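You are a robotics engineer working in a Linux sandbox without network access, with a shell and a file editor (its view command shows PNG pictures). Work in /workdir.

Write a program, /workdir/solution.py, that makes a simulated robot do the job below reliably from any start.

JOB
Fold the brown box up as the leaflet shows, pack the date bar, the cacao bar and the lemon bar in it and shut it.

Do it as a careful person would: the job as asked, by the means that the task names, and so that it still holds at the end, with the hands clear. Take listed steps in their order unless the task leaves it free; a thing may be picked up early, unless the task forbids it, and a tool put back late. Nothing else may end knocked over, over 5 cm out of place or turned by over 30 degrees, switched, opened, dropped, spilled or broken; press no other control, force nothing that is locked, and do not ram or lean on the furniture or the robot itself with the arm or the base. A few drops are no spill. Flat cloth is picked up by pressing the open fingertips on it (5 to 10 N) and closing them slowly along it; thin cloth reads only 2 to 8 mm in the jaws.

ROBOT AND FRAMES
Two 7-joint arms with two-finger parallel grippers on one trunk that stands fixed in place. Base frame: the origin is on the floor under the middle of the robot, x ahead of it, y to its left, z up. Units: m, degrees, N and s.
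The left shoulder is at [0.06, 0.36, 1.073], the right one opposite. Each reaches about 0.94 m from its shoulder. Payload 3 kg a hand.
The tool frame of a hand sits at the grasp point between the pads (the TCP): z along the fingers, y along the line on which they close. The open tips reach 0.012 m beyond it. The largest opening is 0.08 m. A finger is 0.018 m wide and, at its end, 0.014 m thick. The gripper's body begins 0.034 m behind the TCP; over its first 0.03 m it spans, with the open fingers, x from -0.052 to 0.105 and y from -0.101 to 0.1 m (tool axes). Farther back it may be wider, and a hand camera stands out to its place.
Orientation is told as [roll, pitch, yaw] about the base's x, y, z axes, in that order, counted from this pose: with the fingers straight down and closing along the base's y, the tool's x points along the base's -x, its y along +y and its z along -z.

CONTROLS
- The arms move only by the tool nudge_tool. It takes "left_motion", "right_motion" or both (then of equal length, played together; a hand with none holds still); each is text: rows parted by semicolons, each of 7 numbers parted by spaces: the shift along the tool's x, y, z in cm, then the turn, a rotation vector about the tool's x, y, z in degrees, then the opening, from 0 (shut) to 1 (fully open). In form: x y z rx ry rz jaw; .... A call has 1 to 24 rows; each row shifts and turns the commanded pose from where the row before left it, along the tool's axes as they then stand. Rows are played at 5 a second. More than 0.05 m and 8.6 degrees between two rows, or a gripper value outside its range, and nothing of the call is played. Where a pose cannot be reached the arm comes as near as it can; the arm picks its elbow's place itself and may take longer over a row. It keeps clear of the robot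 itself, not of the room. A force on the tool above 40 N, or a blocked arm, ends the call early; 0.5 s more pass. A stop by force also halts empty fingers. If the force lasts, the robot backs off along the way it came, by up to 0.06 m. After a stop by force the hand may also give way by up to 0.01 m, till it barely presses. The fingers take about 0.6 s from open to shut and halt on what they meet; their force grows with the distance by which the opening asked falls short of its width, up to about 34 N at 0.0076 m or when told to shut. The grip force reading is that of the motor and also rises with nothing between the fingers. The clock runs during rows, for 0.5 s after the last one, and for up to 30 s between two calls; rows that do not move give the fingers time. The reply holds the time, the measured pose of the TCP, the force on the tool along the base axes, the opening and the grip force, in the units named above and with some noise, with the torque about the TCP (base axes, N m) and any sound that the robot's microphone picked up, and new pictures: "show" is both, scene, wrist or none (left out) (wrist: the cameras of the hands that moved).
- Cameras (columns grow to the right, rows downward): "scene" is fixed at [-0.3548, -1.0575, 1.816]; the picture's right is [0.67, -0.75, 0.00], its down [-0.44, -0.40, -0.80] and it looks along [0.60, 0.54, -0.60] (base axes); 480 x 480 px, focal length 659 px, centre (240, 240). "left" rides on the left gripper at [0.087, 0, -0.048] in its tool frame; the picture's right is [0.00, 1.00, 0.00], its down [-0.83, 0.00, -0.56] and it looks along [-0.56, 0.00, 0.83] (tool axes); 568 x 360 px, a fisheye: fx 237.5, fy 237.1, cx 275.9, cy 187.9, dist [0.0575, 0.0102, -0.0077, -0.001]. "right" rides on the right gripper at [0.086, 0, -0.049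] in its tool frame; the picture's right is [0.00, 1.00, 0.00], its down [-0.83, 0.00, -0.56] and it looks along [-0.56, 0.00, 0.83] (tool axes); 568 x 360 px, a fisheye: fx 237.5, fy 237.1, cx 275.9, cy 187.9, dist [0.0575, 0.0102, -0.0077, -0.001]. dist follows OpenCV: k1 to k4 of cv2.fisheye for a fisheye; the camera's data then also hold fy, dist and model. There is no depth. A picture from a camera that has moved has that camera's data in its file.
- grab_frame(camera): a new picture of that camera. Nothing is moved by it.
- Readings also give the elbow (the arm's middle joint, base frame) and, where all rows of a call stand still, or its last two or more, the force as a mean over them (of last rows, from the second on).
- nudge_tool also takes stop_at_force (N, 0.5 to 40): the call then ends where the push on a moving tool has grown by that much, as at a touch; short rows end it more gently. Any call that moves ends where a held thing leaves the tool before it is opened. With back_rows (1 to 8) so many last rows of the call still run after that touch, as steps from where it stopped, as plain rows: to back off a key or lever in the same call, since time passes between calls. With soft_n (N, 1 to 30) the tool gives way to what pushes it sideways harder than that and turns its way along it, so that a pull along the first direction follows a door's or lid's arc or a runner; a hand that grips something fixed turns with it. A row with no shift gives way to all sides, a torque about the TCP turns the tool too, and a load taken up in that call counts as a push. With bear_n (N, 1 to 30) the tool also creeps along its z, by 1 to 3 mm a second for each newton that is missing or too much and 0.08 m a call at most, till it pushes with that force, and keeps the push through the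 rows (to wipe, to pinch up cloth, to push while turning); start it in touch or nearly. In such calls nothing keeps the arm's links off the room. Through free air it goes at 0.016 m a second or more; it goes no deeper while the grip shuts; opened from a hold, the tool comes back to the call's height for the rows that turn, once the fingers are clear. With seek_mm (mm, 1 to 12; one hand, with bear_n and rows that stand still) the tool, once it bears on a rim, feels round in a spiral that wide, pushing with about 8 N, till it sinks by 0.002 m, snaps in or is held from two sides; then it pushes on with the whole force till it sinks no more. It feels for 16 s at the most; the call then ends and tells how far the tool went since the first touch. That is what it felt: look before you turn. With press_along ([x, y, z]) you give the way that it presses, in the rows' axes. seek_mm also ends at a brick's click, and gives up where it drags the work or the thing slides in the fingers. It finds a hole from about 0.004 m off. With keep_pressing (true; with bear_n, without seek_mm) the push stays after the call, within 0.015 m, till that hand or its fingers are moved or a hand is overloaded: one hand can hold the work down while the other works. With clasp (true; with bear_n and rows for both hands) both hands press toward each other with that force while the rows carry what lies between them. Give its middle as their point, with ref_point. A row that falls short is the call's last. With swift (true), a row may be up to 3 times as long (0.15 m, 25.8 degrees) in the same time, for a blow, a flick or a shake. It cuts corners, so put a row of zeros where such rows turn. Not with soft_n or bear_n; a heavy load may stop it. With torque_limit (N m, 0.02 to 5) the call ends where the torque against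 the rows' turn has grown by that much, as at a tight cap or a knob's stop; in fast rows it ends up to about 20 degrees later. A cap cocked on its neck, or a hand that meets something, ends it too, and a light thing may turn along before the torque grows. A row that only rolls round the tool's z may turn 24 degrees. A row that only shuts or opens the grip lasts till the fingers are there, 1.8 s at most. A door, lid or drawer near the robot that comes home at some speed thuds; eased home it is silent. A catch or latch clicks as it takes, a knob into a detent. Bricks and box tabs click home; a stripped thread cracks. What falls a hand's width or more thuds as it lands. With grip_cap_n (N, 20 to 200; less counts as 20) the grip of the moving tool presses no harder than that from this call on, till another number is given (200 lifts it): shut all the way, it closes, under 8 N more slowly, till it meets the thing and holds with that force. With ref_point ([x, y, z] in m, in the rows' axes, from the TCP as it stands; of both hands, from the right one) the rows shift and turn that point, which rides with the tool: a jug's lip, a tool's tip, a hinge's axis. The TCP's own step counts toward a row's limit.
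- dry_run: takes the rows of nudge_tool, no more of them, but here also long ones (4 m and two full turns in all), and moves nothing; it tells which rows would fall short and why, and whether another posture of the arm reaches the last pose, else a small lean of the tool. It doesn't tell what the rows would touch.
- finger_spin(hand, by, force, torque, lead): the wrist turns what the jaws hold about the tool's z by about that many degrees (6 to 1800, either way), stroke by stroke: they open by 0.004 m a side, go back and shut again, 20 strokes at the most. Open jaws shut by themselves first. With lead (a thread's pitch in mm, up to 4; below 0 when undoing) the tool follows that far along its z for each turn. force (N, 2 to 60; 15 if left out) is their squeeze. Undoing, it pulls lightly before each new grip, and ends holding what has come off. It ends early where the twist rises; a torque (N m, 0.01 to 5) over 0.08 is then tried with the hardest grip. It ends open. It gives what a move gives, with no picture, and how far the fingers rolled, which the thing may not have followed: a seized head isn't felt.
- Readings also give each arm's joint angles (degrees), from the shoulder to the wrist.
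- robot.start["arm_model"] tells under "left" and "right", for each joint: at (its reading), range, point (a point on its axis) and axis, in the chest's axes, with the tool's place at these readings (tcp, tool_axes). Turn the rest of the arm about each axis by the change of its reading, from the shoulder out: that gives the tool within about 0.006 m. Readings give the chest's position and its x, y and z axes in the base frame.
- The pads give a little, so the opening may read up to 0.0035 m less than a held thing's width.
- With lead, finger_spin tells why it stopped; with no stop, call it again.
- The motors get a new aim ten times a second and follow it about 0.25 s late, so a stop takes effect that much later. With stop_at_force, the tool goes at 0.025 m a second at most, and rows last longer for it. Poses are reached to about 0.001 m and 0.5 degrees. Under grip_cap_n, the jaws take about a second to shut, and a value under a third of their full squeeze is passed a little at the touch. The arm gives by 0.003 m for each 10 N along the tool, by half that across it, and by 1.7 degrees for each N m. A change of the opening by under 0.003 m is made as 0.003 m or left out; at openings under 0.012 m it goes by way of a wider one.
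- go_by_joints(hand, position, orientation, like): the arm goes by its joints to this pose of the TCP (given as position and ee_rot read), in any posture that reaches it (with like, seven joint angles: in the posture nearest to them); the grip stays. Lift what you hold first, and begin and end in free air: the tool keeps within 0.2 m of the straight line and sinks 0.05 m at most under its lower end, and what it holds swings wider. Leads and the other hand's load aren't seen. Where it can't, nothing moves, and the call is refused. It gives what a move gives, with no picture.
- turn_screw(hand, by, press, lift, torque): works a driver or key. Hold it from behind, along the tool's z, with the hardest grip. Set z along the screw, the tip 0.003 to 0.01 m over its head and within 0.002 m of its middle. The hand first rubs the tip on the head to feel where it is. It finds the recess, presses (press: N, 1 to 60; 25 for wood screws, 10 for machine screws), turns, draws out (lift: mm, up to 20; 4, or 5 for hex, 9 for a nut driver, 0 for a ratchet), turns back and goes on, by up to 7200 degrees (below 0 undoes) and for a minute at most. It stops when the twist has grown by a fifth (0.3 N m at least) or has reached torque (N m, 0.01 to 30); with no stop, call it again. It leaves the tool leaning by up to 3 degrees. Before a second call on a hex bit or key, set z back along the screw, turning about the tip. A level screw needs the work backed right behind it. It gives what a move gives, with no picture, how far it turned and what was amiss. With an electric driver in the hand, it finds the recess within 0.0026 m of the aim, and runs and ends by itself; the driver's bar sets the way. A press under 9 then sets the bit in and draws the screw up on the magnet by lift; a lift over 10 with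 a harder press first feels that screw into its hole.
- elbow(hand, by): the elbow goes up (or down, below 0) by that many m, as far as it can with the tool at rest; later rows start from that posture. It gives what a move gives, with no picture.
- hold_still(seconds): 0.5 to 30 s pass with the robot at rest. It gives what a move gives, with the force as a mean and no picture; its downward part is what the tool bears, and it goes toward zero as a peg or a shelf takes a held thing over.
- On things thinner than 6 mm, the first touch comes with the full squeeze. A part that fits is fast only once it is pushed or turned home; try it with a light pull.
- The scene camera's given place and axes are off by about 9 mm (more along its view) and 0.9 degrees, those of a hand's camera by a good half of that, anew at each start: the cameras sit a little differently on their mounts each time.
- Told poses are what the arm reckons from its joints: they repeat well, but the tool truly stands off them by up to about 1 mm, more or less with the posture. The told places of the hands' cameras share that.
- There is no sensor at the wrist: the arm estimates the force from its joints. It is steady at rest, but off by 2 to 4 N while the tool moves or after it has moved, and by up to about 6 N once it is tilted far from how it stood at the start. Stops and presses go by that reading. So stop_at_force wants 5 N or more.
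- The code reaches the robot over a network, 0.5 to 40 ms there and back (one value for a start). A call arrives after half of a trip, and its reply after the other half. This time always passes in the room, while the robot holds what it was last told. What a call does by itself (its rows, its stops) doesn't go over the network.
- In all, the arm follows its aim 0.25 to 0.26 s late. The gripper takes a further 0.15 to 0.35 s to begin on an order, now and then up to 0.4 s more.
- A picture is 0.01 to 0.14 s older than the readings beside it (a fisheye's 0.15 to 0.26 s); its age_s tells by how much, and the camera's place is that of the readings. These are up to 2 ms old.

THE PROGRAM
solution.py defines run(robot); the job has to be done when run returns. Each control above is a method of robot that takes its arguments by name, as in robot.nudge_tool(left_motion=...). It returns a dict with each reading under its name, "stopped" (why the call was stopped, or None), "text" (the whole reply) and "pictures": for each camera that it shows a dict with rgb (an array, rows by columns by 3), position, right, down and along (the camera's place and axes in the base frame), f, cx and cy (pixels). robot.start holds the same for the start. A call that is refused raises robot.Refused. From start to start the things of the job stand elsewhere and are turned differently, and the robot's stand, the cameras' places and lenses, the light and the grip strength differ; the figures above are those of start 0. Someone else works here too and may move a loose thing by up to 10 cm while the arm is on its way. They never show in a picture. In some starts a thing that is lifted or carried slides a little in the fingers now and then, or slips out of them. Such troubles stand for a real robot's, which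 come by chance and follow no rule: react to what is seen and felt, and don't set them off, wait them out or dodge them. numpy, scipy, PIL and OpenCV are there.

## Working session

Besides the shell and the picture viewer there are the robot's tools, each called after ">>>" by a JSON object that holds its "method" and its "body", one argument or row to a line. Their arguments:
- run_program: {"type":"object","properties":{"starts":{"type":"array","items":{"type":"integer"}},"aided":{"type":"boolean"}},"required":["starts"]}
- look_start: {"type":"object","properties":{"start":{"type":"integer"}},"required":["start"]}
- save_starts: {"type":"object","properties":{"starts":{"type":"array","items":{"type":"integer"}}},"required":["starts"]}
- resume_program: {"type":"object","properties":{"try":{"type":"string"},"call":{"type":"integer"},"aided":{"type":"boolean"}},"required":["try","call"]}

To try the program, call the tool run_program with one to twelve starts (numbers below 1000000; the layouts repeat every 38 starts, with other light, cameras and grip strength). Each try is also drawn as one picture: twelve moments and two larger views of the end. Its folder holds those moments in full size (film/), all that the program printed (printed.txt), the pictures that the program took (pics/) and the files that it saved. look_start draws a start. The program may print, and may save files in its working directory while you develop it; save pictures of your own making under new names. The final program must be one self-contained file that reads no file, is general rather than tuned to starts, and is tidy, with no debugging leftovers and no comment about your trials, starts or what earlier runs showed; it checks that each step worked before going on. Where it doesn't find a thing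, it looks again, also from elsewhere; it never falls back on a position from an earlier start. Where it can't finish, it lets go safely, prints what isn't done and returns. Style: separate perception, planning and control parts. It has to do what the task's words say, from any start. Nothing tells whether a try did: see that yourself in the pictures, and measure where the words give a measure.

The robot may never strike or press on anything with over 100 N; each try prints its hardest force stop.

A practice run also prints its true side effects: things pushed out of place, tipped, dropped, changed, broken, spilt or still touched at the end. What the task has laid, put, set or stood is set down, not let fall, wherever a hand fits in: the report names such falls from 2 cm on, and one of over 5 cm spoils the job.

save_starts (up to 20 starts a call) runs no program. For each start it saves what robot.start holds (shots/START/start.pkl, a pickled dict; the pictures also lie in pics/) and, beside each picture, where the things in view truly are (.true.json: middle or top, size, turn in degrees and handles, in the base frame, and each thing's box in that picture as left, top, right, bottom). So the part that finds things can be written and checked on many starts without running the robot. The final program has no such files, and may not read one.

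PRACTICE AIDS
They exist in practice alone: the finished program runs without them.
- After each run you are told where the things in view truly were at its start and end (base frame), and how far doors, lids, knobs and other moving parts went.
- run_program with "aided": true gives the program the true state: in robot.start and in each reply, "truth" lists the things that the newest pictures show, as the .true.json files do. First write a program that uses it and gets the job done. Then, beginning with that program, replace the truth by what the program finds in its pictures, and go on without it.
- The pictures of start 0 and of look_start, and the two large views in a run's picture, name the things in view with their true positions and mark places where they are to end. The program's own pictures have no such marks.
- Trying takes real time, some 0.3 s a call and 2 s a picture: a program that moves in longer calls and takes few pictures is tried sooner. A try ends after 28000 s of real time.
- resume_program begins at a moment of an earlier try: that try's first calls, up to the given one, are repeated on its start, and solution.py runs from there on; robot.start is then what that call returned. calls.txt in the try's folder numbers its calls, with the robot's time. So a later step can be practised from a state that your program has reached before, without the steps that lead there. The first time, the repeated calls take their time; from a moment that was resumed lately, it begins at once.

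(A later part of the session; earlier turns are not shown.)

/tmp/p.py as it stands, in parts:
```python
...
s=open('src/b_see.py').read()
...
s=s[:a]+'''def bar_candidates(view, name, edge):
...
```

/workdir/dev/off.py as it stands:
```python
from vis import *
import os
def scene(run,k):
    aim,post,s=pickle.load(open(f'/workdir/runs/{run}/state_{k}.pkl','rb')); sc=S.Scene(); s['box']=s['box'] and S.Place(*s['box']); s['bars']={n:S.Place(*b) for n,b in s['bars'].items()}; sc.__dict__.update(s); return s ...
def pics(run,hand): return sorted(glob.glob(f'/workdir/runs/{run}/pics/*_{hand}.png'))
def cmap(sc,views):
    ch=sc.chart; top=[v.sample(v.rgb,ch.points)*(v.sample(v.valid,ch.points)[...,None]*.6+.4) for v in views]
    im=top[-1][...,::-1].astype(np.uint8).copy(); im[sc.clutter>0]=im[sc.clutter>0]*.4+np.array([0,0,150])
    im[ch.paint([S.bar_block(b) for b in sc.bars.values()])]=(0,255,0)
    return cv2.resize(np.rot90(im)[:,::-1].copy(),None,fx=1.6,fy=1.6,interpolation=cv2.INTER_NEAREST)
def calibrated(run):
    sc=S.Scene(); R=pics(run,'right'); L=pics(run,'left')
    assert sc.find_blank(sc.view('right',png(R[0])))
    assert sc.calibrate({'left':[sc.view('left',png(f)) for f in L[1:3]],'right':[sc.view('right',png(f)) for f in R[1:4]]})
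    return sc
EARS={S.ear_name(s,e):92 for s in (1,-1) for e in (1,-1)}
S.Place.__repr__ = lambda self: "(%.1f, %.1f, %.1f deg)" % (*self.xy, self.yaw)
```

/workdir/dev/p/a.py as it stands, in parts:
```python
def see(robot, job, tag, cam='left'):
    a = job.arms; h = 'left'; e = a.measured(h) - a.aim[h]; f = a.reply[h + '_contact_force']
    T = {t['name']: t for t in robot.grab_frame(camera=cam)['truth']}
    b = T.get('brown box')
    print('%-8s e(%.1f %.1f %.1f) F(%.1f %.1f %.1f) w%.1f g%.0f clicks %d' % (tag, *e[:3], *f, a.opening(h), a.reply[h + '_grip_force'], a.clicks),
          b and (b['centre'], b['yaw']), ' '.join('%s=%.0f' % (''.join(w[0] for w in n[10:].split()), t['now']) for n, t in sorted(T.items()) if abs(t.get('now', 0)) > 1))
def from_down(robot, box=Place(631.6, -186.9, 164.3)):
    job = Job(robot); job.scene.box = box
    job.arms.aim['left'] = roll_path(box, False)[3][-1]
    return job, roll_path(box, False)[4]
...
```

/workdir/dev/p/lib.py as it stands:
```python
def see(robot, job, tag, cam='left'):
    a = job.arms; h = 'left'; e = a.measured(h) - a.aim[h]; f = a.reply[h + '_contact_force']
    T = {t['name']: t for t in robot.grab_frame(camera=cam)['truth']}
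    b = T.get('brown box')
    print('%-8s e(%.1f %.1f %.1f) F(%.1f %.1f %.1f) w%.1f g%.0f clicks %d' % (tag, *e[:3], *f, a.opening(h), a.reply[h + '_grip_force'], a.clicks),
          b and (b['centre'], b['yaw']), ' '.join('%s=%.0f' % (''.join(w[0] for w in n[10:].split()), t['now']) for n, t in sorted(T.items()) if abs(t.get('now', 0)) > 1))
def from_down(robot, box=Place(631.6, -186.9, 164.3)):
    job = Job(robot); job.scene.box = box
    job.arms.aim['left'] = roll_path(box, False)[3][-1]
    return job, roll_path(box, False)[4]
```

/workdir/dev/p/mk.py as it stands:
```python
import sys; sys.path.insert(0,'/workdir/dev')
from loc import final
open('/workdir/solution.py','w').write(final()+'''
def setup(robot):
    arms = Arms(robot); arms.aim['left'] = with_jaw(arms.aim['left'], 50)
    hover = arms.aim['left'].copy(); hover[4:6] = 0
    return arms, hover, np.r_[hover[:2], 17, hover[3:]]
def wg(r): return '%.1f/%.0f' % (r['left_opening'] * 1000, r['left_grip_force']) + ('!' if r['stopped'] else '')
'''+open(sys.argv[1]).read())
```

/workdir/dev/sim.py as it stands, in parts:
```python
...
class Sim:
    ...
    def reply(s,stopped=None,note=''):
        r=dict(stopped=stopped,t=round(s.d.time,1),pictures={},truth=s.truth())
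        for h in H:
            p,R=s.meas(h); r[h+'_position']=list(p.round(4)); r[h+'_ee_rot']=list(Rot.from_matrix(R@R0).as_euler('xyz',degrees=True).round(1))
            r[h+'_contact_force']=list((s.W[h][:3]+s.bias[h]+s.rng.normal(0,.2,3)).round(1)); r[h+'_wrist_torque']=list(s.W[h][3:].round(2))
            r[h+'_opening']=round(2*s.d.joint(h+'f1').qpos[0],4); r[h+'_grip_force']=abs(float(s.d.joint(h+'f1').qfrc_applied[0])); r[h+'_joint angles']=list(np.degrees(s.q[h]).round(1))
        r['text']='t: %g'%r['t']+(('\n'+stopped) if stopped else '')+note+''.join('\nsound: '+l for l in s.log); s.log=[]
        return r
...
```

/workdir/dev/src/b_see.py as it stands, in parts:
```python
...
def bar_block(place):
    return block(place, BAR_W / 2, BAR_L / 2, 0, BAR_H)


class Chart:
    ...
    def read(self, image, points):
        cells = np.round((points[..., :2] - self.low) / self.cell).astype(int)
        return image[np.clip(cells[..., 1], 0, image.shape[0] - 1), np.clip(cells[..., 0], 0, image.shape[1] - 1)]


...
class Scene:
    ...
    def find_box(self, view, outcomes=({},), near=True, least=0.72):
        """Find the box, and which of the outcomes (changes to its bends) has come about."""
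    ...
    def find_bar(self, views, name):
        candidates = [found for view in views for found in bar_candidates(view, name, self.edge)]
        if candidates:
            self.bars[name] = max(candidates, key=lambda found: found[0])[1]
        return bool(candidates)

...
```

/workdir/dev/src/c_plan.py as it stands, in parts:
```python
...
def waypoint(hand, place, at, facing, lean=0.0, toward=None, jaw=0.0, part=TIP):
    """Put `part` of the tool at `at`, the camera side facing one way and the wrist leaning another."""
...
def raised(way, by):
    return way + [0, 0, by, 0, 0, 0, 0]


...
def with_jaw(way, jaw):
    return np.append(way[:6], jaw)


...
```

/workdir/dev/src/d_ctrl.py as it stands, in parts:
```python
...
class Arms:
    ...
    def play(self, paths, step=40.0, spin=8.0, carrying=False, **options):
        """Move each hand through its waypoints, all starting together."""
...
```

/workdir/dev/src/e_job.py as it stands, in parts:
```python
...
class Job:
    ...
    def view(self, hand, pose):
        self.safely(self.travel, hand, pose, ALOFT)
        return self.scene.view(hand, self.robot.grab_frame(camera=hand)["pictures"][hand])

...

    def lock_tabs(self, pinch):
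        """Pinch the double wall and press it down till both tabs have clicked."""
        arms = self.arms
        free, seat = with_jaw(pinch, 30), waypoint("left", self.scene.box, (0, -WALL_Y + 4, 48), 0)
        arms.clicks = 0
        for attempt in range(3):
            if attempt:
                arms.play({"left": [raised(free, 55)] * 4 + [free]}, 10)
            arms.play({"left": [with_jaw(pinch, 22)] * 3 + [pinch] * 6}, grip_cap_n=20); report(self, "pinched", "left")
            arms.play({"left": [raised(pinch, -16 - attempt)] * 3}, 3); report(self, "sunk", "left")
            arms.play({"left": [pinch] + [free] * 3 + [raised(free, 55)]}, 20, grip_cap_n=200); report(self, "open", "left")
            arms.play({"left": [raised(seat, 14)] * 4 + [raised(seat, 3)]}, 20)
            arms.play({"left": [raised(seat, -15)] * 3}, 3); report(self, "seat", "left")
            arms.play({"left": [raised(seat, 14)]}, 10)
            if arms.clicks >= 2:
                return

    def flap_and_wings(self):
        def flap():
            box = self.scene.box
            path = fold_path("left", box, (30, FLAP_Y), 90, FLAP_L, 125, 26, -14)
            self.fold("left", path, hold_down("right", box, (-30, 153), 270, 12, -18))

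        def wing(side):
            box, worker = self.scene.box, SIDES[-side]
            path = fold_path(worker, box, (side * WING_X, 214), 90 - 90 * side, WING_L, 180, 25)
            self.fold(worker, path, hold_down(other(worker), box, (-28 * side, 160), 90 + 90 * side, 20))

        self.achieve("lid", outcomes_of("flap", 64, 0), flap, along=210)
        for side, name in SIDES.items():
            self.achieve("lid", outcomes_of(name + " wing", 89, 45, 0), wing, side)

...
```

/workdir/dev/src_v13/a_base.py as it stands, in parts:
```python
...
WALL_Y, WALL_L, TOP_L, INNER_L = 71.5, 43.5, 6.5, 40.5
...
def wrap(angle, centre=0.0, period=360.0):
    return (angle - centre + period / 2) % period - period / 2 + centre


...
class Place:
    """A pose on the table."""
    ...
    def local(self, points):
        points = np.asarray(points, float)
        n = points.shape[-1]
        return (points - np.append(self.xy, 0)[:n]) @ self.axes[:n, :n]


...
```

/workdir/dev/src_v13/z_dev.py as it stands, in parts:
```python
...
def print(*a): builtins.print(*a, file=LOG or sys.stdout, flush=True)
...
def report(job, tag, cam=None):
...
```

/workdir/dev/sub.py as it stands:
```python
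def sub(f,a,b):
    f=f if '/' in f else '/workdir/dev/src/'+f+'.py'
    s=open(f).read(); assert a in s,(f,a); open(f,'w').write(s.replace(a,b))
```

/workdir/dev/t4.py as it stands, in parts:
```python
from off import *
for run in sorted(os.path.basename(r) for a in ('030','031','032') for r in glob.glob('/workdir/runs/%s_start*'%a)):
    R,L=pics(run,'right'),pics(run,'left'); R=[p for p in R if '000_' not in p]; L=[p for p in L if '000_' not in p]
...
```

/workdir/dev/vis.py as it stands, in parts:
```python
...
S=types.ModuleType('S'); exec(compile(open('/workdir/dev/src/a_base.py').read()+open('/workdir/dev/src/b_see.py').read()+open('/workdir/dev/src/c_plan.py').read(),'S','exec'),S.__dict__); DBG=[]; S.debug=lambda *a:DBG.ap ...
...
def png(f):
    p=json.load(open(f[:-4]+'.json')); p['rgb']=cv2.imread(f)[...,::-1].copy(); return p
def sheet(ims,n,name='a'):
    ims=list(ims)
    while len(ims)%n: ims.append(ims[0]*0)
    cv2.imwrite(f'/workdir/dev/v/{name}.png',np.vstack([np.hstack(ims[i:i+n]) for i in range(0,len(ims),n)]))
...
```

>>> {"method": "resume_program", "body": {
  "try": "069_start184",
  "call": 181,
  "aided": true
}}

```text
start 184: the program ran to its end; ended at 364 s after 11 calls; force stops 0; side effects: none; picture: runs/078_start184/film.png
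truly, at the start (base frame, m): brown box middle [0.697, -0.259, 0.741], turned -19.0 degrees; date bar middle [0.61, 0.131, 0.749], turned 32.0 degrees; brown box inside top [0.698, -0.258, 0.743], turned -19.0 degrees; cacao bar middle [0.865, 0.111, 0.749], turned 104.0 degrees; lemon bar middle [0.722, 0.112, 0.749], turned -8.0 degrees; pothos cutting middle [0.669, 0.235, 0.824], turned -20.0 degrees; glass tube middle [0.669, 0.325, 0.813], turned -90.0 degrees; pothos cutting middle [0.723, 0.235, 0.824], turned 20.0 degrees; glass tube middle [0.723, 0.325, 0.813], turned -90.0 degrees; brown box left front ear middle [0.569, -0.316, 0.741], turned to -0.0 degrees (shut 90.0, open 0.0); pothos cutting middle [0.777, 0.235, 0.824], turned -5.0 degrees; brown box wall top middle [0.659, -0.371, 0.741], turned to -0.0 degrees (shut 90.0, open 0.0); brown box front wall middle [0.667, -0.347, 0.741], turned to -0.0 degrees (shut 90.0, open 0.0); brown box inner wall middle [0.651, -0.394, 0.741], turned to 0.0 degrees (shut 90.0, open 0.0); brown box left side middle [0.6, -0.226, 0.741], turned to 0.0 degrees (shut 90.0, open 0.0); cutting holder middle [0.75, 0.235, 0.777], turned -90.0 degrees
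truly, at the end (base frame, m): brown box middle [0.635, -0.188, 0.742], turned 164.0 degrees; date bar middle [0.61, 0.131, 0.749], turned 32.0 degrees; brown box inside top [0.634, -0.189, 0.743], turned 164.0 degrees; cacao bar middle [0.865, 0.111, 0.749], turned 104.0 degrees; lemon bar middle [0.722, 0.112, 0.749], turned -8.0 degrees; brown box wall top middle [0.653, -0.122, 0.785], turned to 89.2 degrees (shut 90.0, open 0.0); brown box inner wall middle [0.652, -0.125, 0.763], turned to 89.8 degrees (shut 90.0, open 0.0); brown box front wall middle [0.654, -0.118, 0.763], turned to 89.3 degrees (shut 90.0, open 0.0); brown box right front ear middle [0.601, -0.107, 0.763], turned to 89.5 degrees (shut 90.0, open 0.0); brown box right side middle [0.556, -0.165, 0.763], turned to 89.1 degrees (shut 90.0, open 0.0); brown box left side middle [0.713, -0.21, 0.763], turned to 89.1 degrees (shut 90.0, open 0.0); brown box right back ear middle [0.561, -0.236, 0.763], turned to 92.8 degrees (shut 90.0, open 0.0); brown box left back ear middle [0.672, -0.268, 0.763], turned to 92.1 degrees (shut 90.0, open 0.0); brown box back wall middle [0.609, -0.277, 0.742], turned to -0.1 degrees (shut 90.0, open 0.0); brown box lid flap middle [0.562, -0.442, 0.742], turned to 0.1 degrees (shut 90.0, open 0.0); brown box lid middle [0.585, -0.362, 0.742], turned to 0.1 degrees (shut 90.0, open 0.0)
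truly, parts that move: brown box left front ear turns from 90 (shut) to 0 (open) degrees: -0 at the start, -0 to 90.6 on the way, 89.5 at the end; brown box wall top turns from 90 (shut) to 0 (open) degrees: -0 at the start, -0 to 96.7 on the way, 89.2 at the end; brown box front wall turns from 90 (shut) to 0 (open) degrees: -0 at the start, -0 to 90.6 on the way, 89.3 at the end; brown box inner wall turns from 90 (shut) to 0 (open) degrees: 0 at the start, 0 to 107.6 on the way, 89.8 at the end; brown box left side turns from 90 (shut) to 0 (open) degrees: 0 at the start, 0 to 89.9 on the way, 89.1 at the end; brown box right front ear turns from 90 (shut) to 0 (open) degrees: 89.5 at the start, 89.5 to 90.6 on the way, 89.5 at the end; brown box right side turns from 90 (shut) to 0 (open) degrees: 89.9 at the start, 88.2 to 89.9 on the way, 89.1 at the end; brown box left back ear turns from 90 (shut) to 0 (open) degrees: 92.2 at the start, 92.1 to 92.2 on the way, 92.1 at the end
pinched  e(-1.0 0.1 -1.5) F(0.0 0.1 0.4) w9.2 g21 clicks 0 ([0.634, -0.189, 0.744], 164.0) fw=90 iw=108 lbe=92 lfe=90 ls=88 rbe=93 rfe=90 rs=88 wt=73
sunk     e(0.8 -1.2 11.6) F(-4.7 3.9 20.5) w9.2 g21 clicks 0 ([0.636, -0.191, 0.742], 164.0) fw=90 iw=106 lbe=92 lfe=90 ls=88 rbe=93 rfe=90 rs=88 wt=74
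open     e(-1.3 -0.1 -2.6) F(1.2 0.1 0.1) w30.2 g0 clicks 0 ([0.635, -0.188, 0.742], 164.0) fw=90 iw=103 lbe=92 lfe=90 ls=88 rbe=93 rfe=90 rs=88 wt=76
seat     e(-0.5 -2.4 13.4) F(-6.8 5.7 26.6) w0.0 g15 clicks 2 ([0.635, -0.188, 0.741], 164.0) fw=91 iw=90 lbe=92 lfe=91 ls=89 rbe=93 rfe=91 rs=89 wt=89
up       e(-1.3 -0.5 -2.0) F(1.6 0.2 -1.8) w0.0 g16 clicks 2 ([0.635, -0.188, 0.742], 164.0) fw=89 iw=90 lbe=92 lfe=90 ls=89 rbe=93 rfe=90 rs=89 wt=89
```

```bash
cd /workdir; cat dev/p/lib.py > dev/p/a.py; cat >> dev/p/a.py <<'E'
def run(robot):
    job, pinch = from_down(robot); arms = job.arms
    print(robot.start['text'][:900])
    see(robot, job, 'now')
E
python3 dev/p/mk.py dev/p/a.py; cat runs/078_start184/calls.txt | tail -12
```

```text
181 351.8 s nudge_tool
182 354.7 s nudge_tool
183 354.7 s grab_frame
184 356.9 s nudge_tool
185 356.9 s grab_frame
186 359.2 s nudge_tool
187 359.2 s grab_frame
188 360.8 s nudge_tool
189 362.9 s nudge_tool
190 362.9 s grab_frame
191 364.1 s nudge_tool
192 364.1 s grab_frame
```

>>> {"method": "resume_program", "body": {
  "try": "069_start184",
  "call": 186,
  "aided": true
}}

```text
start 184: the program ran to its end; ended at 364 s after 1 calls; force stops 0; side effects: bar box is still touched; bar box front is still touched; bar box inner is still touched; picture: runs/079_start184/film.png
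truly, at the start (base frame, m): brown box middle [0.697, -0.259, 0.741], turned -19.0 degrees; date bar middle [0.61, 0.131, 0.749], turned 32.0 degrees; brown box inside top [0.698, -0.258, 0.743], turned -19.0 degrees; cacao bar middle [0.865, 0.111, 0.749], turned 104.0 degrees; lemon bar middle [0.722, 0.112, 0.749], turned -8.0 degrees; pothos cutting middle [0.669, 0.235, 0.824], turned -20.0 degrees; glass tube middle [0.669, 0.325, 0.813], turned -90.0 degrees; pothos cutting middle [0.723, 0.235, 0.824], turned 20.0 degrees; glass tube middle [0.723, 0.325, 0.813], turned -90.0 degrees; brown box left front ear middle [0.569, -0.316, 0.741], turned to -0.0 degrees (shut 90.0, open 0.0); pothos cutting middle [0.777, 0.235, 0.824], turned -5.0 degrees; brown box wall top middle [0.659, -0.371, 0.741], turned to -0.0 degrees (shut 90.0, open 0.0); brown box front wall middle [0.667, -0.347, 0.741], turned to -0.0 degrees (shut 90.0, open 0.0); brown box inner wall middle [0.651, -0.394, 0.741], turned to 0.0 degrees (shut 90.0, open 0.0); brown box left side middle [0.6, -0.226, 0.741], turned to 0.0 degrees (shut 90.0, open 0.0); cutting holder middle [0.75, 0.235, 0.777], turned -90.0 degrees
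truly, at the end (base frame, m): brown box middle [0.618, -0.184, 0.763], turned 164.0 degrees; date bar middle [0.61, 0.131, 0.749], turned 32.0 degrees; brown box inside top [0.617, -0.186, 0.765], turned 164.0 degrees; cacao bar middle [0.865, 0.111, 0.749], turned 104.0 degrees; lemon bar middle [0.722, 0.112, 0.749], turned -8.0 degrees; brown box front wall middle [0.634, -0.116, 0.789], turned to 89.6 degrees (shut 90.0, open 0.0); brown box inner wall middle [0.632, -0.123, 0.791], turned to 106.8 degrees (shut 90.0, open 0.0); brown box wall top middle [0.631, -0.119, 0.811], turned to 70.2 degrees (shut 90.0, open 0.0); brown box right front ear middle [0.581, -0.104, 0.784], turned to 89.8 degrees (shut 90.0, open 0.0); brown box left side middle [0.694, -0.207, 0.793], turned to 88.0 degrees (shut 90.0, open 0.0); brown box right side middle [0.537, -0.162, 0.776], turned to 88.0 degrees (shut 90.0, open 0.0); brown box left back ear middle [0.653, -0.265, 0.788], turned to 92.0 degrees (shut 90.0, open 0.0); brown box right back ear middle [0.542, -0.233, 0.776], turned to 92.7 degrees (shut 90.0, open 0.0); brown box back wall middle [0.593, -0.274, 0.758], turned to -0.9 degrees (shut 90.0, open 0.0); brown box lid flap middle [0.548, -0.439, 0.745], turned to 0.2 degrees (shut 90.0, open 0.0); brown box lid middle [0.57, -0.358, 0.751], turned to -0.6 degrees (shut 90.0, open 0.0)
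truly, parts that move: brown box left front ear turns from 90 (shut) to 0 (open) degrees: -0 at the start, -0 to 89.8 on the way, 89.8 at the end; brown box wall top turns from 90 (shut) to 0 (open) degrees: -0 at the start, -0 to 96.7 on the way, 70.2 at the end; brown box front wall turns from 90 (shut) to 0 (open) degrees: -0 at the start, -0 to 89.9 on the way, 89.6 at the end; brown box inner wall turns from 90 (shut) to 0 (open) degrees: 0 at the start, 0 to 108.6 on the way, 106.8 at the end; brown box left side turns from 90 (shut) to 0 (open) degrees: 0 at the start, 0 to 89.9 on the way, 88 at the end; brown box right front ear turns from 90 (shut) to 0 (open) degrees: 89.5 at the start, 89.3 to 89.8 on the way, 89.8 at the end; brown box right side turns from 90 (shut) to 0 (open) degrees: 89.9 at the start, 87.2 to 89.9 on the way, 88 at the end; brown box left back ear turns from 90 (shut) to 0 (open) degrees: 92.2 at the start, 92 to 92.2 on the way, 92 at the end
t: 363.9
left_position: [0.6486, -0.122, 0.783]
left_ee_rot: [0.1, 0.0, -15.8]
left_contact_force: [1.4, -0.4, 0.5]
left_mean force: [1.46, -0.33, 0.46]
left_wrist_torque: [0.12, 0.28, -0.1]
left_opening: 0.0108
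left_grip_force: 20.4
left_joint angles: [56.2, 64.8, -26.9, 64.8, 29.2, 56.7, 11.2]
left_elbow: [0.267, 0.1168, 1.1411]
right_position: [0.4998, -0.5394, 0.9352]
right_ee_rot: [-0.2, 0.0, 74.1]
right_contact_force: [-0.1, 2.6, -1.6]
right_mean force: [-0.09, 2.56, -1.6]
right_wrist_torque: [-0.16, -0.19, -0.01]
right_opening: 0.0297
right_grip_force: 0.0
right_joint angles: [-39.3, -0.3, 17.1, 141.4, 0.1, 38.6, -96.4]
right_elbow: [0.1349, -0.3899, 1.389]
left joints allow a turn about the tool's z of: [240.0, -110.0]
chest position: [0.0, -0.0001, 1.0731]
chest axes: [[1.0, 0.0, 0.0], [0.0, 1.0, 0.0], [0.0, 0.0, 1.0]]
now      e(-15.6 15.4 24.0) F(1.4 -0.4 0.5) w10.8 g20 clicks 0 ([0.618, -0.184, 0.763], 164.0) fw=90 iw=107 lbe=92 lfe=90 ls=88 rbe=93 rfe=90 rs=88 wt=70
```

```bash
cd /workdir; cat dev/p/lib.py > dev/p/a.py; cat >> dev/p/a.py <<'E'
def run(robot):
    job, pinch = from_down(robot); arms = job.arms
    print([l for l in robot.start['text'].split('\n') if not l.startswith(('right', 'chest', 'left_j', 'left j', 'left_el'))], robot.start['stopped'])
    see(robot, job, 'now')
E
python3 dev/p/mk.py dev/p/a.py
```

```text
(no output)
```

>>> {"method": "resume_program", "body": {
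  "try": "069_start184",
  "call": 184,
  "aided": true
}}

```text
start 184: the program ran to its end; ended at 359 s after 1 calls; force stops 0; side effects: bar box front is still touched; bar box inner is still touched; picture: runs/080_start184/film.png
truly, at the start (base frame, m): brown box middle [0.697, -0.259, 0.741], turned -19.0 degrees; date bar middle [0.61, 0.131, 0.749], turned 32.0 degrees; brown box inside top [0.698, -0.258, 0.743], turned -19.0 degrees; cacao bar middle [0.865, 0.111, 0.749], turned 104.0 degrees; lemon bar middle [0.722, 0.112, 0.749], turned -8.0 degrees; pothos cutting middle [0.669, 0.235, 0.824], turned -20.0 degrees; glass tube middle [0.669, 0.325, 0.813], turned -90.0 degrees; pothos cutting middle [0.723, 0.235, 0.824], turned 20.0 degrees; glass tube middle [0.723, 0.325, 0.813], turned -90.0 degrees; brown box left front ear middle [0.569, -0.316, 0.741], turned to -0.0 degrees (shut 90.0, open 0.0); pothos cutting middle [0.777, 0.235, 0.824], turned -5.0 degrees; brown box wall top middle [0.659, -0.371, 0.741], turned to -0.0 degrees (shut 90.0, open 0.0); brown box front wall middle [0.667, -0.347, 0.741], turned to -0.0 degrees (shut 90.0, open 0.0); brown box inner wall middle [0.651, -0.394, 0.741], turned to 0.0 degrees (shut 90.0, open 0.0); brown box left side middle [0.6, -0.226, 0.741], turned to 0.0 degrees (shut 90.0, open 0.0); cutting holder middle [0.75, 0.235, 0.777], turned -90.0 degrees
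truly, at the end (base frame, m): brown box middle [0.637, -0.179, 0.792], turned 164.0 degrees; date bar middle [0.61, 0.131, 0.749], turned 32.0 degrees; brown box inside top [0.637, -0.181, 0.793], turned 164.0 degrees; cacao bar middle [0.865, 0.111, 0.749], turned 104.0 degrees; lemon bar middle [0.722, 0.112, 0.749], turned -8.0 degrees; brown box inner wall middle [0.651, -0.127, 0.823], turned to 81.1 degrees (shut 90.0, open 0.0); brown box front wall middle [0.656, -0.11, 0.818], turned to 87.2 degrees (shut 90.0, open 0.0); brown box wall top middle [0.654, -0.113, 0.84], turned to 66.6 degrees (shut 90.0, open 0.0); brown box right front ear middle [0.601, -0.099, 0.817], turned to 89.3 degrees (shut 90.0, open 0.0); brown box left side middle [0.716, -0.203, 0.816], turned to 87.2 degrees (shut 90.0, open 0.0); brown box right side middle [0.557, -0.157, 0.811], turned to 87.2 degrees (shut 90.0, open 0.0); brown box left back ear middle [0.674, -0.261, 0.812], turned to 92.0 degrees (shut 90.0, open 0.0); brown box right back ear middle [0.562, -0.229, 0.809], turned to 92.8 degrees (shut 90.0, open 0.0); brown box back wall middle [0.612, -0.269, 0.786], turned to -0.7 degrees (shut 90.0, open 0.0); brown box lid flap middle [0.565, -0.433, 0.774], turned to 0.2 degrees (shut 90.0, open 0.0); brown box lid middle [0.588, -0.353, 0.779], turned to 0.0 degrees (shut 90.0, open 0.0)
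truly, parts that move: brown box left front ear turns from 90 (shut) to 0 (open) degrees: -0 at the start, -0 to 89.8 on the way, 89.3 at the end; brown box wall top turns from 90 (shut) to 0 (open) degrees: -0 at the start, -0 to 96.7 on the way, 66.6 at the end; brown box front wall turns from 90 (shut) to 0 (open) degrees: -0 at the start, -0 to 89.9 on the way, 87.2 at the end; brown box inner wall turns from 90 (shut) to 0 (open) degrees: 0 at the start, 0 to 108.6 on the way, 81.1 at the end; brown box left side turns from 90 (shut) to 0 (open) degrees: 0 at the start, 0 to 89.9 on the way, 87.2 at the end; brown box right front ear turns from 90 (shut) to 0 (open) degrees: 89.5 at the start, 89.3 to 89.8 on the way, 89.3 at the end; brown box right side turns from 90 (shut) to 0 (open) degrees: 89.9 at the start, 87.2 to 89.9 on the way, 87.2 at the end; brown box left back ear turns from 90 (shut) to 0 (open) degrees: 92.2 at the start, 92 to 92.2 on the way, 92 at the end
['t: 359.3', 'left_position: [0.6661, -0.1261, 0.813]', 'left_ee_rot: [0.0, 0.2, -15.8]', 'left_contact_force: [1.5, 0.4, -0.3]', 'left_wrist_torque: [-0.02, 0.24, 0.05]', 'left_opening: 0.0308', 'left_grip_force: 2.4'] None
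now      e(1.9 11.3 54.0) F(1.5 0.4 -0.3) w30.8 g2 clicks 0 ([0.637, -0.179, 0.792], 164.0) fw=87 iw=81 lbe=92 lfe=89 ls=87 rbe=93 rfe=89 rs=87 wt=67
```

>>> {"method": "resume_program", "body": {
  "try": "069_start184",
  "call": 185,
  "aided": true
}}

```text
start 184: the program ran to its end; ended at 362 s after 1 calls; force stops 0; side effects: bar box is still touched; bar box front is still touched; bar box inner is still touched; picture: runs/081_start184/film.png
truly, at the start (base frame, m): brown box middle [0.697, -0.259, 0.741], turned -19.0 degrees; date bar middle [0.61, 0.131, 0.749], turned 32.0 degrees; brown box inside top [0.698, -0.258, 0.743], turned -19.0 degrees; cacao bar middle [0.865, 0.111, 0.749], turned 104.0 degrees; lemon bar middle [0.722, 0.112, 0.749], turned -8.0 degrees; pothos cutting middle [0.669, 0.235, 0.824], turned -20.0 degrees; glass tube middle [0.669, 0.325, 0.813], turned -90.0 degrees; pothos cutting middle [0.723, 0.235, 0.824], turned 20.0 degrees; glass tube middle [0.723, 0.325, 0.813], turned -90.0 degrees; brown box left front ear middle [0.569, -0.316, 0.741], turned to -0.0 degrees (shut 90.0, open 0.0); pothos cutting middle [0.777, 0.235, 0.824], turned -5.0 degrees; brown box wall top middle [0.659, -0.371, 0.741], turned to -0.0 degrees (shut 90.0, open 0.0); brown box front wall middle [0.667, -0.347, 0.741], turned to -0.0 degrees (shut 90.0, open 0.0); brown box inner wall middle [0.651, -0.394, 0.741], turned to 0.0 degrees (shut 90.0, open 0.0); brown box left side middle [0.6, -0.226, 0.741], turned to 0.0 degrees (shut 90.0, open 0.0); cutting holder middle [0.75, 0.235, 0.777], turned -90.0 degrees
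truly, at the end (base frame, m): brown box middle [0.618, -0.184, 0.781], turned 164.0 degrees; date bar middle [0.61, 0.131, 0.749], turned 32.0 degrees; brown box inside top [0.618, -0.186, 0.783], turned 164.0 degrees; cacao bar middle [0.865, 0.111, 0.749], turned 104.0 degrees; lemon bar middle [0.722, 0.112, 0.749], turned -8.0 degrees; brown box front wall middle [0.635, -0.116, 0.807], turned to 89.6 degrees (shut 90.0, open 0.0); brown box inner wall middle [0.632, -0.123, 0.809], turned to 106.3 degrees (shut 90.0, open 0.0); brown box wall top middle [0.631, -0.119, 0.83], turned to 70.3 degrees (shut 90.0, open 0.0); brown box left front ear middle [0.686, -0.134, 0.814], turned to 89.8 degrees (shut 90.0, open 0.0); brown box right front ear middle [0.581, -0.104, 0.802], turned to 89.8 degrees (shut 90.0, open 0.0); brown box left side middle [0.694, -0.207, 0.811], turned to 87.9 degrees (shut 90.0, open 0.0); brown box right side middle [0.537, -0.162, 0.794], turned to 87.9 degrees (shut 90.0, open 0.0); brown box left back ear middle [0.653, -0.265, 0.805], turned to 92.0 degrees (shut 90.0, open 0.0); brown box right back ear middle [0.542, -0.233, 0.793], turned to 92.7 degrees (shut 90.0, open 0.0); brown box back wall middle [0.594, -0.274, 0.775], turned to -1.9 degrees (shut 90.0, open 0.0); brown box lid flap middle [0.549, -0.438, 0.755], turned to 0.2 degrees (shut 90.0, open 0.0)
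truly, parts that move: brown box left front ear turns from 90 (shut) to 0 (open) degrees: -0 at the start, -0 to 89.8 on the way, 89.8 at the end; brown box wall top turns from 90 (shut) to 0 (open) degrees: -0 at the start, -0 to 96.7 on the way, 70.3 at the end; brown box front wall turns from 90 (shut) to 0 (open) degrees: -0 at the start, -0 to 89.9 on the way, 89.6 at the end; brown box inner wall turns from 90 (shut) to 0 (open) degrees: 0 at the start, 0 to 108.6 on the way, 106.3 at the end; brown box left side turns from 90 (shut) to 0 (open) degrees: 0 at the start, 0 to 89.9 on the way, 87.9 at the end; brown box right front ear turns from 90 (shut) to 0 (open) degrees: 89.5 at the start, 89.3 to 89.8 on the way, 89.8 at the end; brown box right side turns from 90 (shut) to 0 (open) degrees: 89.9 at the start, 87.2 to 89.9 on the way, 87.9 at the end; brown box left back ear turns from 90 (shut) to 0 (open) degrees: 92.2 at the start, 92 to 92.2 on the way, 92 at the end
['t: 361.8', 'left_position: [0.6489, -0.1219, 0.8016]', 'left_ee_rot: [0.1, 0.0, -15.8]', 'left_contact_force: [0.7, 0.9, 0.6]', 'left_wrist_torque: [-0.08, 0.16, -0.06]', 'left_opening: 0.0113', 'left_grip_force: 20.8'] None
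now      e(-15.3 15.5 42.6) F(0.7 0.9 0.6) w11.3 g21 clicks 0 ([0.618, -0.184, 0.781], 164.0) bw=-2 fw=90 iw=106 lbe=92 lfe=90 ls=88 rbe=93 rfe=90 rs=88 wt=70
```

```bash
cd /workdir; cat dev/p/lib.py > dev/p/a.py; cat >> dev/p/a.py <<'E'
def run(robot):
    job, pinch = from_down(robot); arms = job.arms
    arms.aim['left'] = raised(pinch, -16)
    free, seat = with_jaw(pinch, 30), waypoint("left", job.scene.box, (0, -WALL_Y + 4, 48), 0)
    see(robot, job, 'sunk')
    for attempt in range(3):
        arms.play({"left": [pinch] + [free] * 5}, 20, grip_cap_n=200); see(robot, job, 'open')
        arms.play({"left": [with_jaw(pinch, 22)] * 3 + [pinch] * 6}, grip_cap_n=20); see(robot, job, 'pinched')
        arms.play({"left": [raised(pinch, -16 - attempt)] * 3}, 3); see(robot, job, 'sunk')
E
python3 dev/p/mk.py dev/p/a.py
```

```text
(no output)
```

>>> {"method": "resume_program", "body": {
  "try": "069_start184",
  "call": 183,
  "aided": true
}}

```text
start 184: the program ran to its end; ended at 379 s after 19 calls; force stops 0; side effects: bar box front is still touched; bar box inner is still touched; picture: runs/082_start184/film.png
truly, at the start (base frame, m): brown box middle [0.697, -0.259, 0.741], turned -19.0 degrees; date bar middle [0.61, 0.131, 0.749], turned 32.0 degrees; brown box inside top [0.698, -0.258, 0.743], turned -19.0 degrees; cacao bar middle [0.865, 0.111, 0.749], turned 104.0 degrees; lemon bar middle [0.722, 0.112, 0.749], turned -8.0 degrees; pothos cutting middle [0.669, 0.235, 0.824], turned -20.0 degrees; glass tube middle [0.669, 0.325, 0.813], turned -90.0 degrees; pothos cutting middle [0.723, 0.235, 0.824], turned 20.0 degrees; glass tube middle [0.723, 0.325, 0.813], turned -90.0 degrees; brown box left front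 ear middle [0.569, -0.316, 0.741], turned to -0.0 degrees (shut 90.0, open 0.0); pothos cutting middle [0.777, 0.235, 0.824], turned -5.0 degrees; brown box wall top middle [0.659, -0.371, 0.741], turned to -0.0 degrees (shut 90.0, open 0.0); brown box front wall middle [0.667, -0.347, 0.741], turned to -0.0 degrees (shut 90.0, open 0.0); brown box inner wall middle [0.651, -0.394, 0.741], turned to 0.0 degrees (shut 90.0, open 0.0); brown box left side middle [0.6, -0.226, 0.741], turned to 0.0 degrees (shut 90.0, open 0.0); cutting holder middle [0.75, 0.235, 0.777], turned -90.0 degrees
truly, at the end (base frame, m): brown box middle [0.636, -0.192, 0.742], turned 164.0 degrees; date bar middle [0.61, 0.131, 0.749], turned 32.0 degrees; brown box inside top [0.635, -0.193, 0.743], turned 164.0 degrees; cacao bar middle [0.865, 0.111, 0.749], turned 104.0 degrees; lemon bar middle [0.722, 0.112, 0.749], turned -8.0 degrees; brown box front wall middle [0.656, -0.123, 0.763], turned to 89.7 degrees (shut 90.0, open 0.0); brown box inner wall middle [0.654, -0.129, 0.764], turned to 100.0 degrees (shut 90.0, open 0.0); brown box wall top middle [0.655, -0.126, 0.785], turned to 80.5 degrees (shut 90.0, open 0.0); brown box right front ear middle [0.602, -0.111, 0.764], turned to 89.6 degrees (shut 90.0, open 0.0); brown box left side middle [0.715, -0.214, 0.763], turned to 88.6 degrees (shut 90.0, open 0.0); brown box right side middle [0.557, -0.169, 0.763], turned to 88.6 degrees (shut 90.0, open 0.0); brown box left back ear middle [0.672, -0.272, 0.764], turned to 92.0 degrees (shut 90.0, open 0.0); brown box right back ear middle [0.562, -0.24, 0.764], turned to 92.7 degrees (shut 90.0, open 0.0); brown box back wall middle [0.61, -0.281, 0.742], turned to -0.2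 degrees (shut 90.0, open 0.0); brown box lid flap middle [0.562, -0.446, 0.742], turned to 0.2 degrees (shut 90.0, open 0.0); brown box lid middle [0.585, -0.366, 0.742], turned to 0.0 degrees (shut 90.0, open 0.0)
truly, parts that move: brown box left front ear turns from 90 (shut) to 0 (open) degrees: -0 at the start, -0 to 89.8 on the way, 89.6 at the end; brown box wall top turns from 90 (shut) to 0 (open) degrees: -0 at the start, -0 to 96.7 on the way, 80.5 at the end; brown box front wall turns from 90 (shut) to 0 (open) degrees: -0 at the start, -0 to 89.9 on the way, 89.7 at the end; brown box inner wall turns from 90 (shut) to 0 (open) degrees: 0 at the start, 0 to 108.6 on the way, 100 at the end; brown box left side turns from 90 (shut) to 0 (open) degrees: 0 at the start, 0 to 89.9 on the way, 88.6 at the end; brown box right front ear turns from 90 (shut) to 0 (open) degrees: 89.5 at the start, 89.5 to 89.8 on the way, 89.6 at the end; brown box right side turns from 90 (shut) to 0 (open) degrees: 89.9 at the start, 88.2 to 89.9 on the way, 88.6 at the end; brown box left back ear turns from 90 (shut) to 0 (open) degrees: 92.2 at the start, 92 to 92.2 on the way, 92 at the end
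sunk     e(1.0 -1.4 11.6) F(-3.0 4.0 21.3) w9.2 g21 clicks 0 ([0.636, -0.191, 0.742], 164.0) fw=90 iw=107 lbe=92 lfe=90 ls=88 rbe=93 rfe=90 rs=88 wt=73
open     e(-0.4 -0.7 -1.6) F(2.0 -0.2 -0.6) w30.0 g0 clicks 0 ([0.635, -0.188, 0.742], 164.0) fw=90 iw=104 lbe=92 lfe=90 ls=88 rbe=93 rfe=90 rs=88 wt=75
pinched  e(-0.4 -0.7 -1.7) F(2.2 -0.4 -0.4) w9.2 g21 clicks 0 ([0.634, -0.19, 0.742], 164.0) fw=90 iw=105 lbe=92 lfe=90 ls=88 rbe=93 rfe=90 rs=88 wt=76
sunk     e(1.3 -2.1 13.8) F(-3.7 3.9 23.6) w9.2 g21 clicks 2 ([0.636, -0.191, 0.742], 164.0) fw=90 iw=100 lbe=92 lfe=90 ls=88 rbe=93 rfe=90 rs=89 wt=80
open     e(-0.5 -0.3 -1.9) F(2.3 -0.8 1.2) w30.2 g0 clicks 2 ([0.634, -0.189, 0.742], 164.0) fw=89 iw=99 lbe=92 lfe=90 ls=88 rbe=93 rfe=90 rs=89 wt=80
pinched  e(-0.6 -0.3 -1.9) F(2.3 -0.8 1.2) w9.2 g21 clicks 2 ([0.634, -0.189, 0.742], 164.0) fw=90 iw=100 lbe=92 lfe=90 ls=89 rbe=93 rfe=90 rs=89 wt=80
sunk     e(1.5 -2.4 14.4) F(-4.7 6.9 26.4) w9.2 g21 clicks 2 ([0.636, -0.191, 0.742], 164.0) fw=90 iw=100 lbe=92 lfe=90 ls=89 rbe=93 rfe=90 rs=89 wt=80
open     e(-0.7 -0.2 -1.4) F(2.0 -1.0 1.2) w30.2 g0 clicks 2 ([0.634, -0.189, 0.741], 164.0) fw=89 iw=99 lbe=92 lfe=90 ls=89 rbe=93 rfe=90 rs=89 wt=80
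pinched  e(-0.7 -0.2 -1.4) F(1.9 -0.9 1.2) w9.2 g21 clicks 2 ([0.634, -0.189, 0.742], 164.0) fw=90 iw=100 lbe=92 lfe=90 ls=89 rbe=93 rfe=90 rs=89 wt=80
sunk     e(2.0 -2.4 15.4) F(-4.9 6.3 28.9) w9.2 g20 clicks 2 ([0.636, -0.192, 0.742], 164.0) fw=90 iw=100 lbe=92 lfe=90 ls=89 rbe=93 rfe=90 rs=89 wt=80
```

```bash
cd /workdir/dev; python3 - <<'E'
from sub import sub
old=open('src/e_job.py').read()
old=old[old.index('    def lock_tabs'):old.index('    def flap_and_wings')]
new='''    def lock_tabs(self, pinch):
        """Pinch the double wall and press it down till both tabs have clicked."""
        arms = self.arms
        free, seat = with_jaw(pinch, 30), waypoint("left", self.scene.box, (0, -WALL_Y + 4, 48), 0)
        arms.clicks = 0
        for attempt in range(3):
            if attempt:
                arms.play({"left": [raised(free, 55)] * 4 + [free]}, 10)
            self.catch_tabs(pinch, free)
            arms.play({"left": [raised(free, 55)]}, 20)
            arms.play({"left": [raised(seat, 14)] * 4 + [raised(seat, 3)]}, 20)
            arms.play({"left": [raised(seat, -15)] * 3}, 3); report(self, "seat", "left")
            arms.play({"left": [raised(seat, 14)]}, 10)
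            if arms.clicks >= 2:
                return

    def catch_tabs(self, pinch, free):
        """Work the tabs into their slots; a wall whose tabs haven't caught springs after the opening jaws."""
        arms = self.arms
        for stroke in range(4):
            arms.play({"left": [with_jaw(pinch, 22)] * 3 + [pinch] * 6}, grip_cap_n=20); report(self, "pinched", "left")
            arms.play({"left": [raised(pinch, -16 - stroke / 2)] * 3}, 3); report(self, "sunk %d" % arms.clicks, "left")
            arms.play({"left": [pinch] + [free] * 6}, 20, grip_cap_n=200); report(self, "open", "left")
            if arms.clicks >= 2 or stroke and arms.reply["left_grip_force"] < 1:
                return

'''
sub('e_job',old,new)
E
cd /workdir; grep -n grab runs/069_start180/calls.txt | tail -16 | tr '\n' ' '; ls runs/069_start180/pics | grep png | tail -22 | tr '\n' ' '
cat > /tmp/x.py <<'E'
import sys; sys.path.insert(0,'/workdir/dev')
from off import *
R=pics('069_start180','right')[-6:]
ims=[cv2.resize(cv2.imread(f)[20:250,200:500],None,fx=1.6,fy=1.6,interpolation=cv2.INTER_CUBIC) for f in R]
print(R); sheet(ims,3)
E
python3 /tmp/x.py
```

```text
222:222 422.8 s grab_frame 236:236 446.9 s grab_frame 250:250 473.8 s grab_frame 258:258 491.4 s grab_frame 272:272 523.3 s grab_frame 277:277 531.7 s grab_frame 280:280 534.1 s grab_frame 283:283 536.2 s grab_frame 292:292 556.1 s grab_frame 319:319 603.5 s grab_frame 324:324 612.4 s grab_frame 351:351 660.3 s grab_frame 362:362 686.7 s grab_frame 371:371 703.4 s grab_frame 391:391 737.7 s grab_frame 413:413 774.2 s grab_frame 160_right.png 178_right.png 195_right.png 204_right.png 239_right.png 247_right.png 263_right.png 278_right.png 293_right.png 301_right.png 316_right.png 322_left.png 325_left.png 328_left.png 338_left.png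 366_right.png 371_left.png 400_right.png 412_left.png 421_left.png 442_right.png 465_right.png ['/workdir/runs/069_start180/pics/301_right.png', '/workdir/runs/069_start180/pics/316_right.png', '/workdir/runs/069_start180/pics/366_right.png', '/workdir/runs/069_start180/pics/400_right.png', '/workdir/runs/069_start180/pics/442_right.png', '/workdir/runs/069_start180/pics/465_right.png']
```

View /workdir/dev/v/a.png

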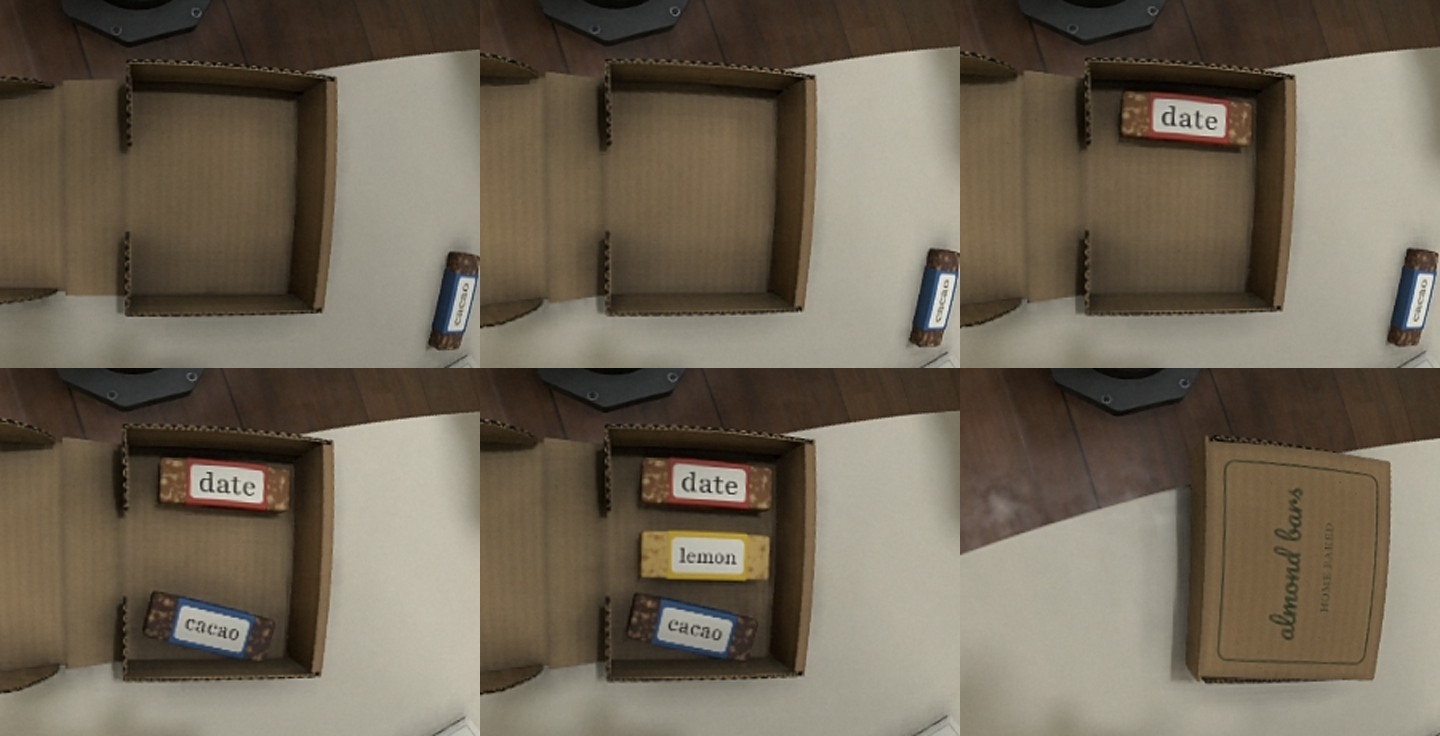

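```bash
cd /workdir; cat > /tmp/x.py <<'E'
import sys; sys.path.insert(0,'/workdir/dev')
from off import *
from multiprocessing import Pool
BUILT={**EARS,'right side':89.5,'left side':89.5,'front wall':89,'wall top':87,'inner wall':92,'flap':64,'right wing':89,'left wing':89,'back wall':30}
def one(run):
    try:
        sc=calibrated(run); R=pics(run,'right')
        sc.box=S.Place(603,-150,163); sc.bends=dict(BUILT)
        out=run; 
        for f in R[-3:-1]:
            v=sc.view('right',png(f)); ok=sc.find_box(v); out+=' |'
            for n in S.BAR_NAMES:
                if sc.find_bar([v],n):
                    b=sc.bars[n]; x,y=sc.box.local(b.xy)
                    if abs(y)<70: out+=' %s(%3.0f %3.0f %3.0f)m%.0f'%(n[0],x,y,S.wrap(b.yaw-sc.box.yaw,0,180),np.abs(sc.box.local(S.bar_block(b))[:,0]).max())
        sc.chart=None; sc.box=(*sc.box.xy,sc.box.yaw); sc.bars={}
        pickle.dump({k:sc.__dict__[k] for k in ('mounts','tints','box','bends','fitted','edge')},open('/tmp/sc_%s.pkl'%run,'wb'))
        return out
    except Exception as e: return run+' '+repr(e)
runs=[os.path.basename(d) for r in ('053','066','069') for d in sorted(glob.glob('/workdir/runs/%s_start*'%r))]
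with Pool(4) as p:
    for o in p.map(one,runs): print(o)
E
nproc; time python3 /tmp/x.py
```

```text
2
053_start152 | d( 52  -4  -7)m75 c(-53  -1   2)m72 | d( 52  -4  -5)m73 c(-54  -2   1)m72 l( -3  -1  -1)m21
053_start153 | d( 52   1  -4)m72 c(-52  -2   2)m71 | d( 53   1  -4)m73 c(-53  -2   1)m71 l( -1  -1  -1)m18
053_start154 | d( 53  -3   1)m71 c(-55   1  -2)m73 | d( 57  -2   1)m75 c(-54   1  -2)m73 l(  2   2  -2)m20
053_start155 | d( 52   0   0)m69 c(-53   5  -2)m72 | d( 53   1   2)m71 c(-57   5  -2)m76 l( -2   3  -1)m19
053_start156 | d( 53  -2  -6)m74 c(-53  -1   0)m70 | d( 52  -3  -4)m72 c(-54  -1  -1)m72 l( -2   1  -1)m20
053_start157 | d( 54   0  -4)m74 c(-51   1  -1)m68 | d( 53   0  -4)m73 c(-58  -1   1)m76 l( -2   3   1)m19
053_start158 | d( 54   0   1)m72 c(-52   4  -1)m69 | d( 55  -1   1)m73 c(-51   4  -2)m70 l(  2   4  -0)m19
053_start159 | d( 53  -1  -6)m75 c(-54  -1   2)m72 | d( 53   1  -5)m74 c(-57  -1   1)m75 l( -3   2  -0)m20
053_start160 | |
053_start161 | d( 53  -4  -2)m71 l(-52  -0   3)m72 | d( 53  -4  -4)m73 c( -2   0   1)m20 l(-55  -0   2)m74
053_start162 | d( 53  -1  -3)m72 c(-54   4  -0)m71 | d( 53  -2  -3)m72 c(-55   5  -0)m72 l( -2   3  -2)m20
053_start163 | d( 50  -0  -2)m69 c(-55  -0  -0)m72 | d( 53   1  -0)m70 c(-56  -2  -0)m73 l( -1   3  -0)m18
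066_start164 | d( 53  -1  -6)m75 c(-53  -3   2)m72 | d( 53  -3  -6)m75 c(-53  -4   2)m72 l( -1   1  -0)m18
066_start165 | d( 50  -2  -4)m71 l(-54  -2   0)m71 | d( 51  -1  -3)m70 c( -2  -4   0)m19 l(-54  -0   0)m71
066_start166 | d( 53   1  -0)m70 c(-51  -0  -0)m69 | d( 53   1  -0)m70 c(-54  -1  -1)m71 l( -1   2  -2)m19
066_start167 | d( 54   2  -0)m71 c(-52   3  -0)m70 | d( 53   1  -3)m73 c(-52   5  -2)m71 l(  0   3   3)m19
066_start168 | d( 52  -0  -3)m72 c(-53  -5  -2)m71 | d( 53   0  -3)m73 c(-53  -4  -1)m71 l( -1   2   0)m18
066_start169 | d( 52  -4  -2)m71 c(-54   0  -2)m72 | d( 53  -4  -3)m72 c(-54   0  -0)m71 l( -0   5  -2)m18
066_start170 | d( 52  -3  -0)m69 c(-53  -3  -0)m70 | d( 51  -2  -3)m71 c(-53  -3  -0)m70 l( -2   1   1)m21
066_start171 | d( 53  -2  -2)m71 c(-52   2  -0)m69 | d( 55  -1  -3)m74 c(-52   1  -0)m69 l(  1   5  -3)m21
066_start172 | d( 53   0  -6)m74 c(-52  -1   0)m69 | d( 53   1  -4)m73 c(-59  -1   0)m76 l( -4   3   0)m21
066_start173 | d( 53   0  -6)m75 c(-54  -1   1)m72 | d( 53  -1  -3)m73 c(-54  -1   1)m72 l( -1   3   1)m19
066_start174 | d( 54   1  -3)m73 c(-52  -0  -0)m69 | d( 53   1  -3)m73 c(-52   1   1)m70 l( -1   2  -2)m19
066_start175 | d( 53  -6  -7)m75 c(-54   2  -6)m75 | d( 53  -5  -7)m76 c(-54   1  -6)m75 l( -1  -0  -3)m20
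069_start176 | d( 52   0  -2)m70 c(-53   2   2)m72 | d( 52   0  -0)m69 c(-53   2   2)m72 l( -1   4  -0)m18
069_start177 | d( 51   0  -3)m71 c(-54   0  -3)m74 | d( 51  -0  -4)m72 c(-56  -0  -3)m75 l( -2  -1   2)m20
069_start178 | d( 52  -4   1)m70 c(-52  -2   1)m70 | d( 52  -4  -2)m71 c(-59  -3   2)m78 l( -3   2  -2)m22
069_start179 | |
069_start180 | d( 52  -5  -3)m71 c(-54   3 -14)m82 | d( 52  -6  -3)m71 c(-55   3 -13)m82 l( -1  -0  -1)m19
069_start181 | d( 53  -0  -7)m76 c(-52  -1   0)m69 | d( 57   0  -6)m78 c(-52   0   0)m69 l(  0   2   0)m17
069_start182 | d( 53   3  -1)m71 l(-53  -0  -0)m70 | d( 53   2  -1)m70 c( -2   0   1)m19 l(-55   1   1)m73
069_start183 | d( 52  -2  -0)m69 c(-53  -1  -0)m70 | d( 52  -3  -0)m69 c(-53  -1  -0)m70 l( -1   2   1)m20
069_start184 | |
069_start185 | c( 53  -2   1)m71 l(-53   3  -0)m70 | d( -0  -3  -1)m18 c( 52  -2   0)m70 l(-53   1   2)m71
069_start186 | d( 55  -5  -2)m73 c(-52  -5  -0)m69 | d( 54  -5  -2)m72 c(-53  -4  -0)m70 l( -1   0   1)m19
069_start187 | d( 52  -3  -0)m69 c(-53   2  -0)m70 | d( 52  -4  -0)m69 c(-53   1   1)m71 l( -1   3  -0)m19
real	1m48.655s
user	3m32.955s
sys	0m1.774s
```

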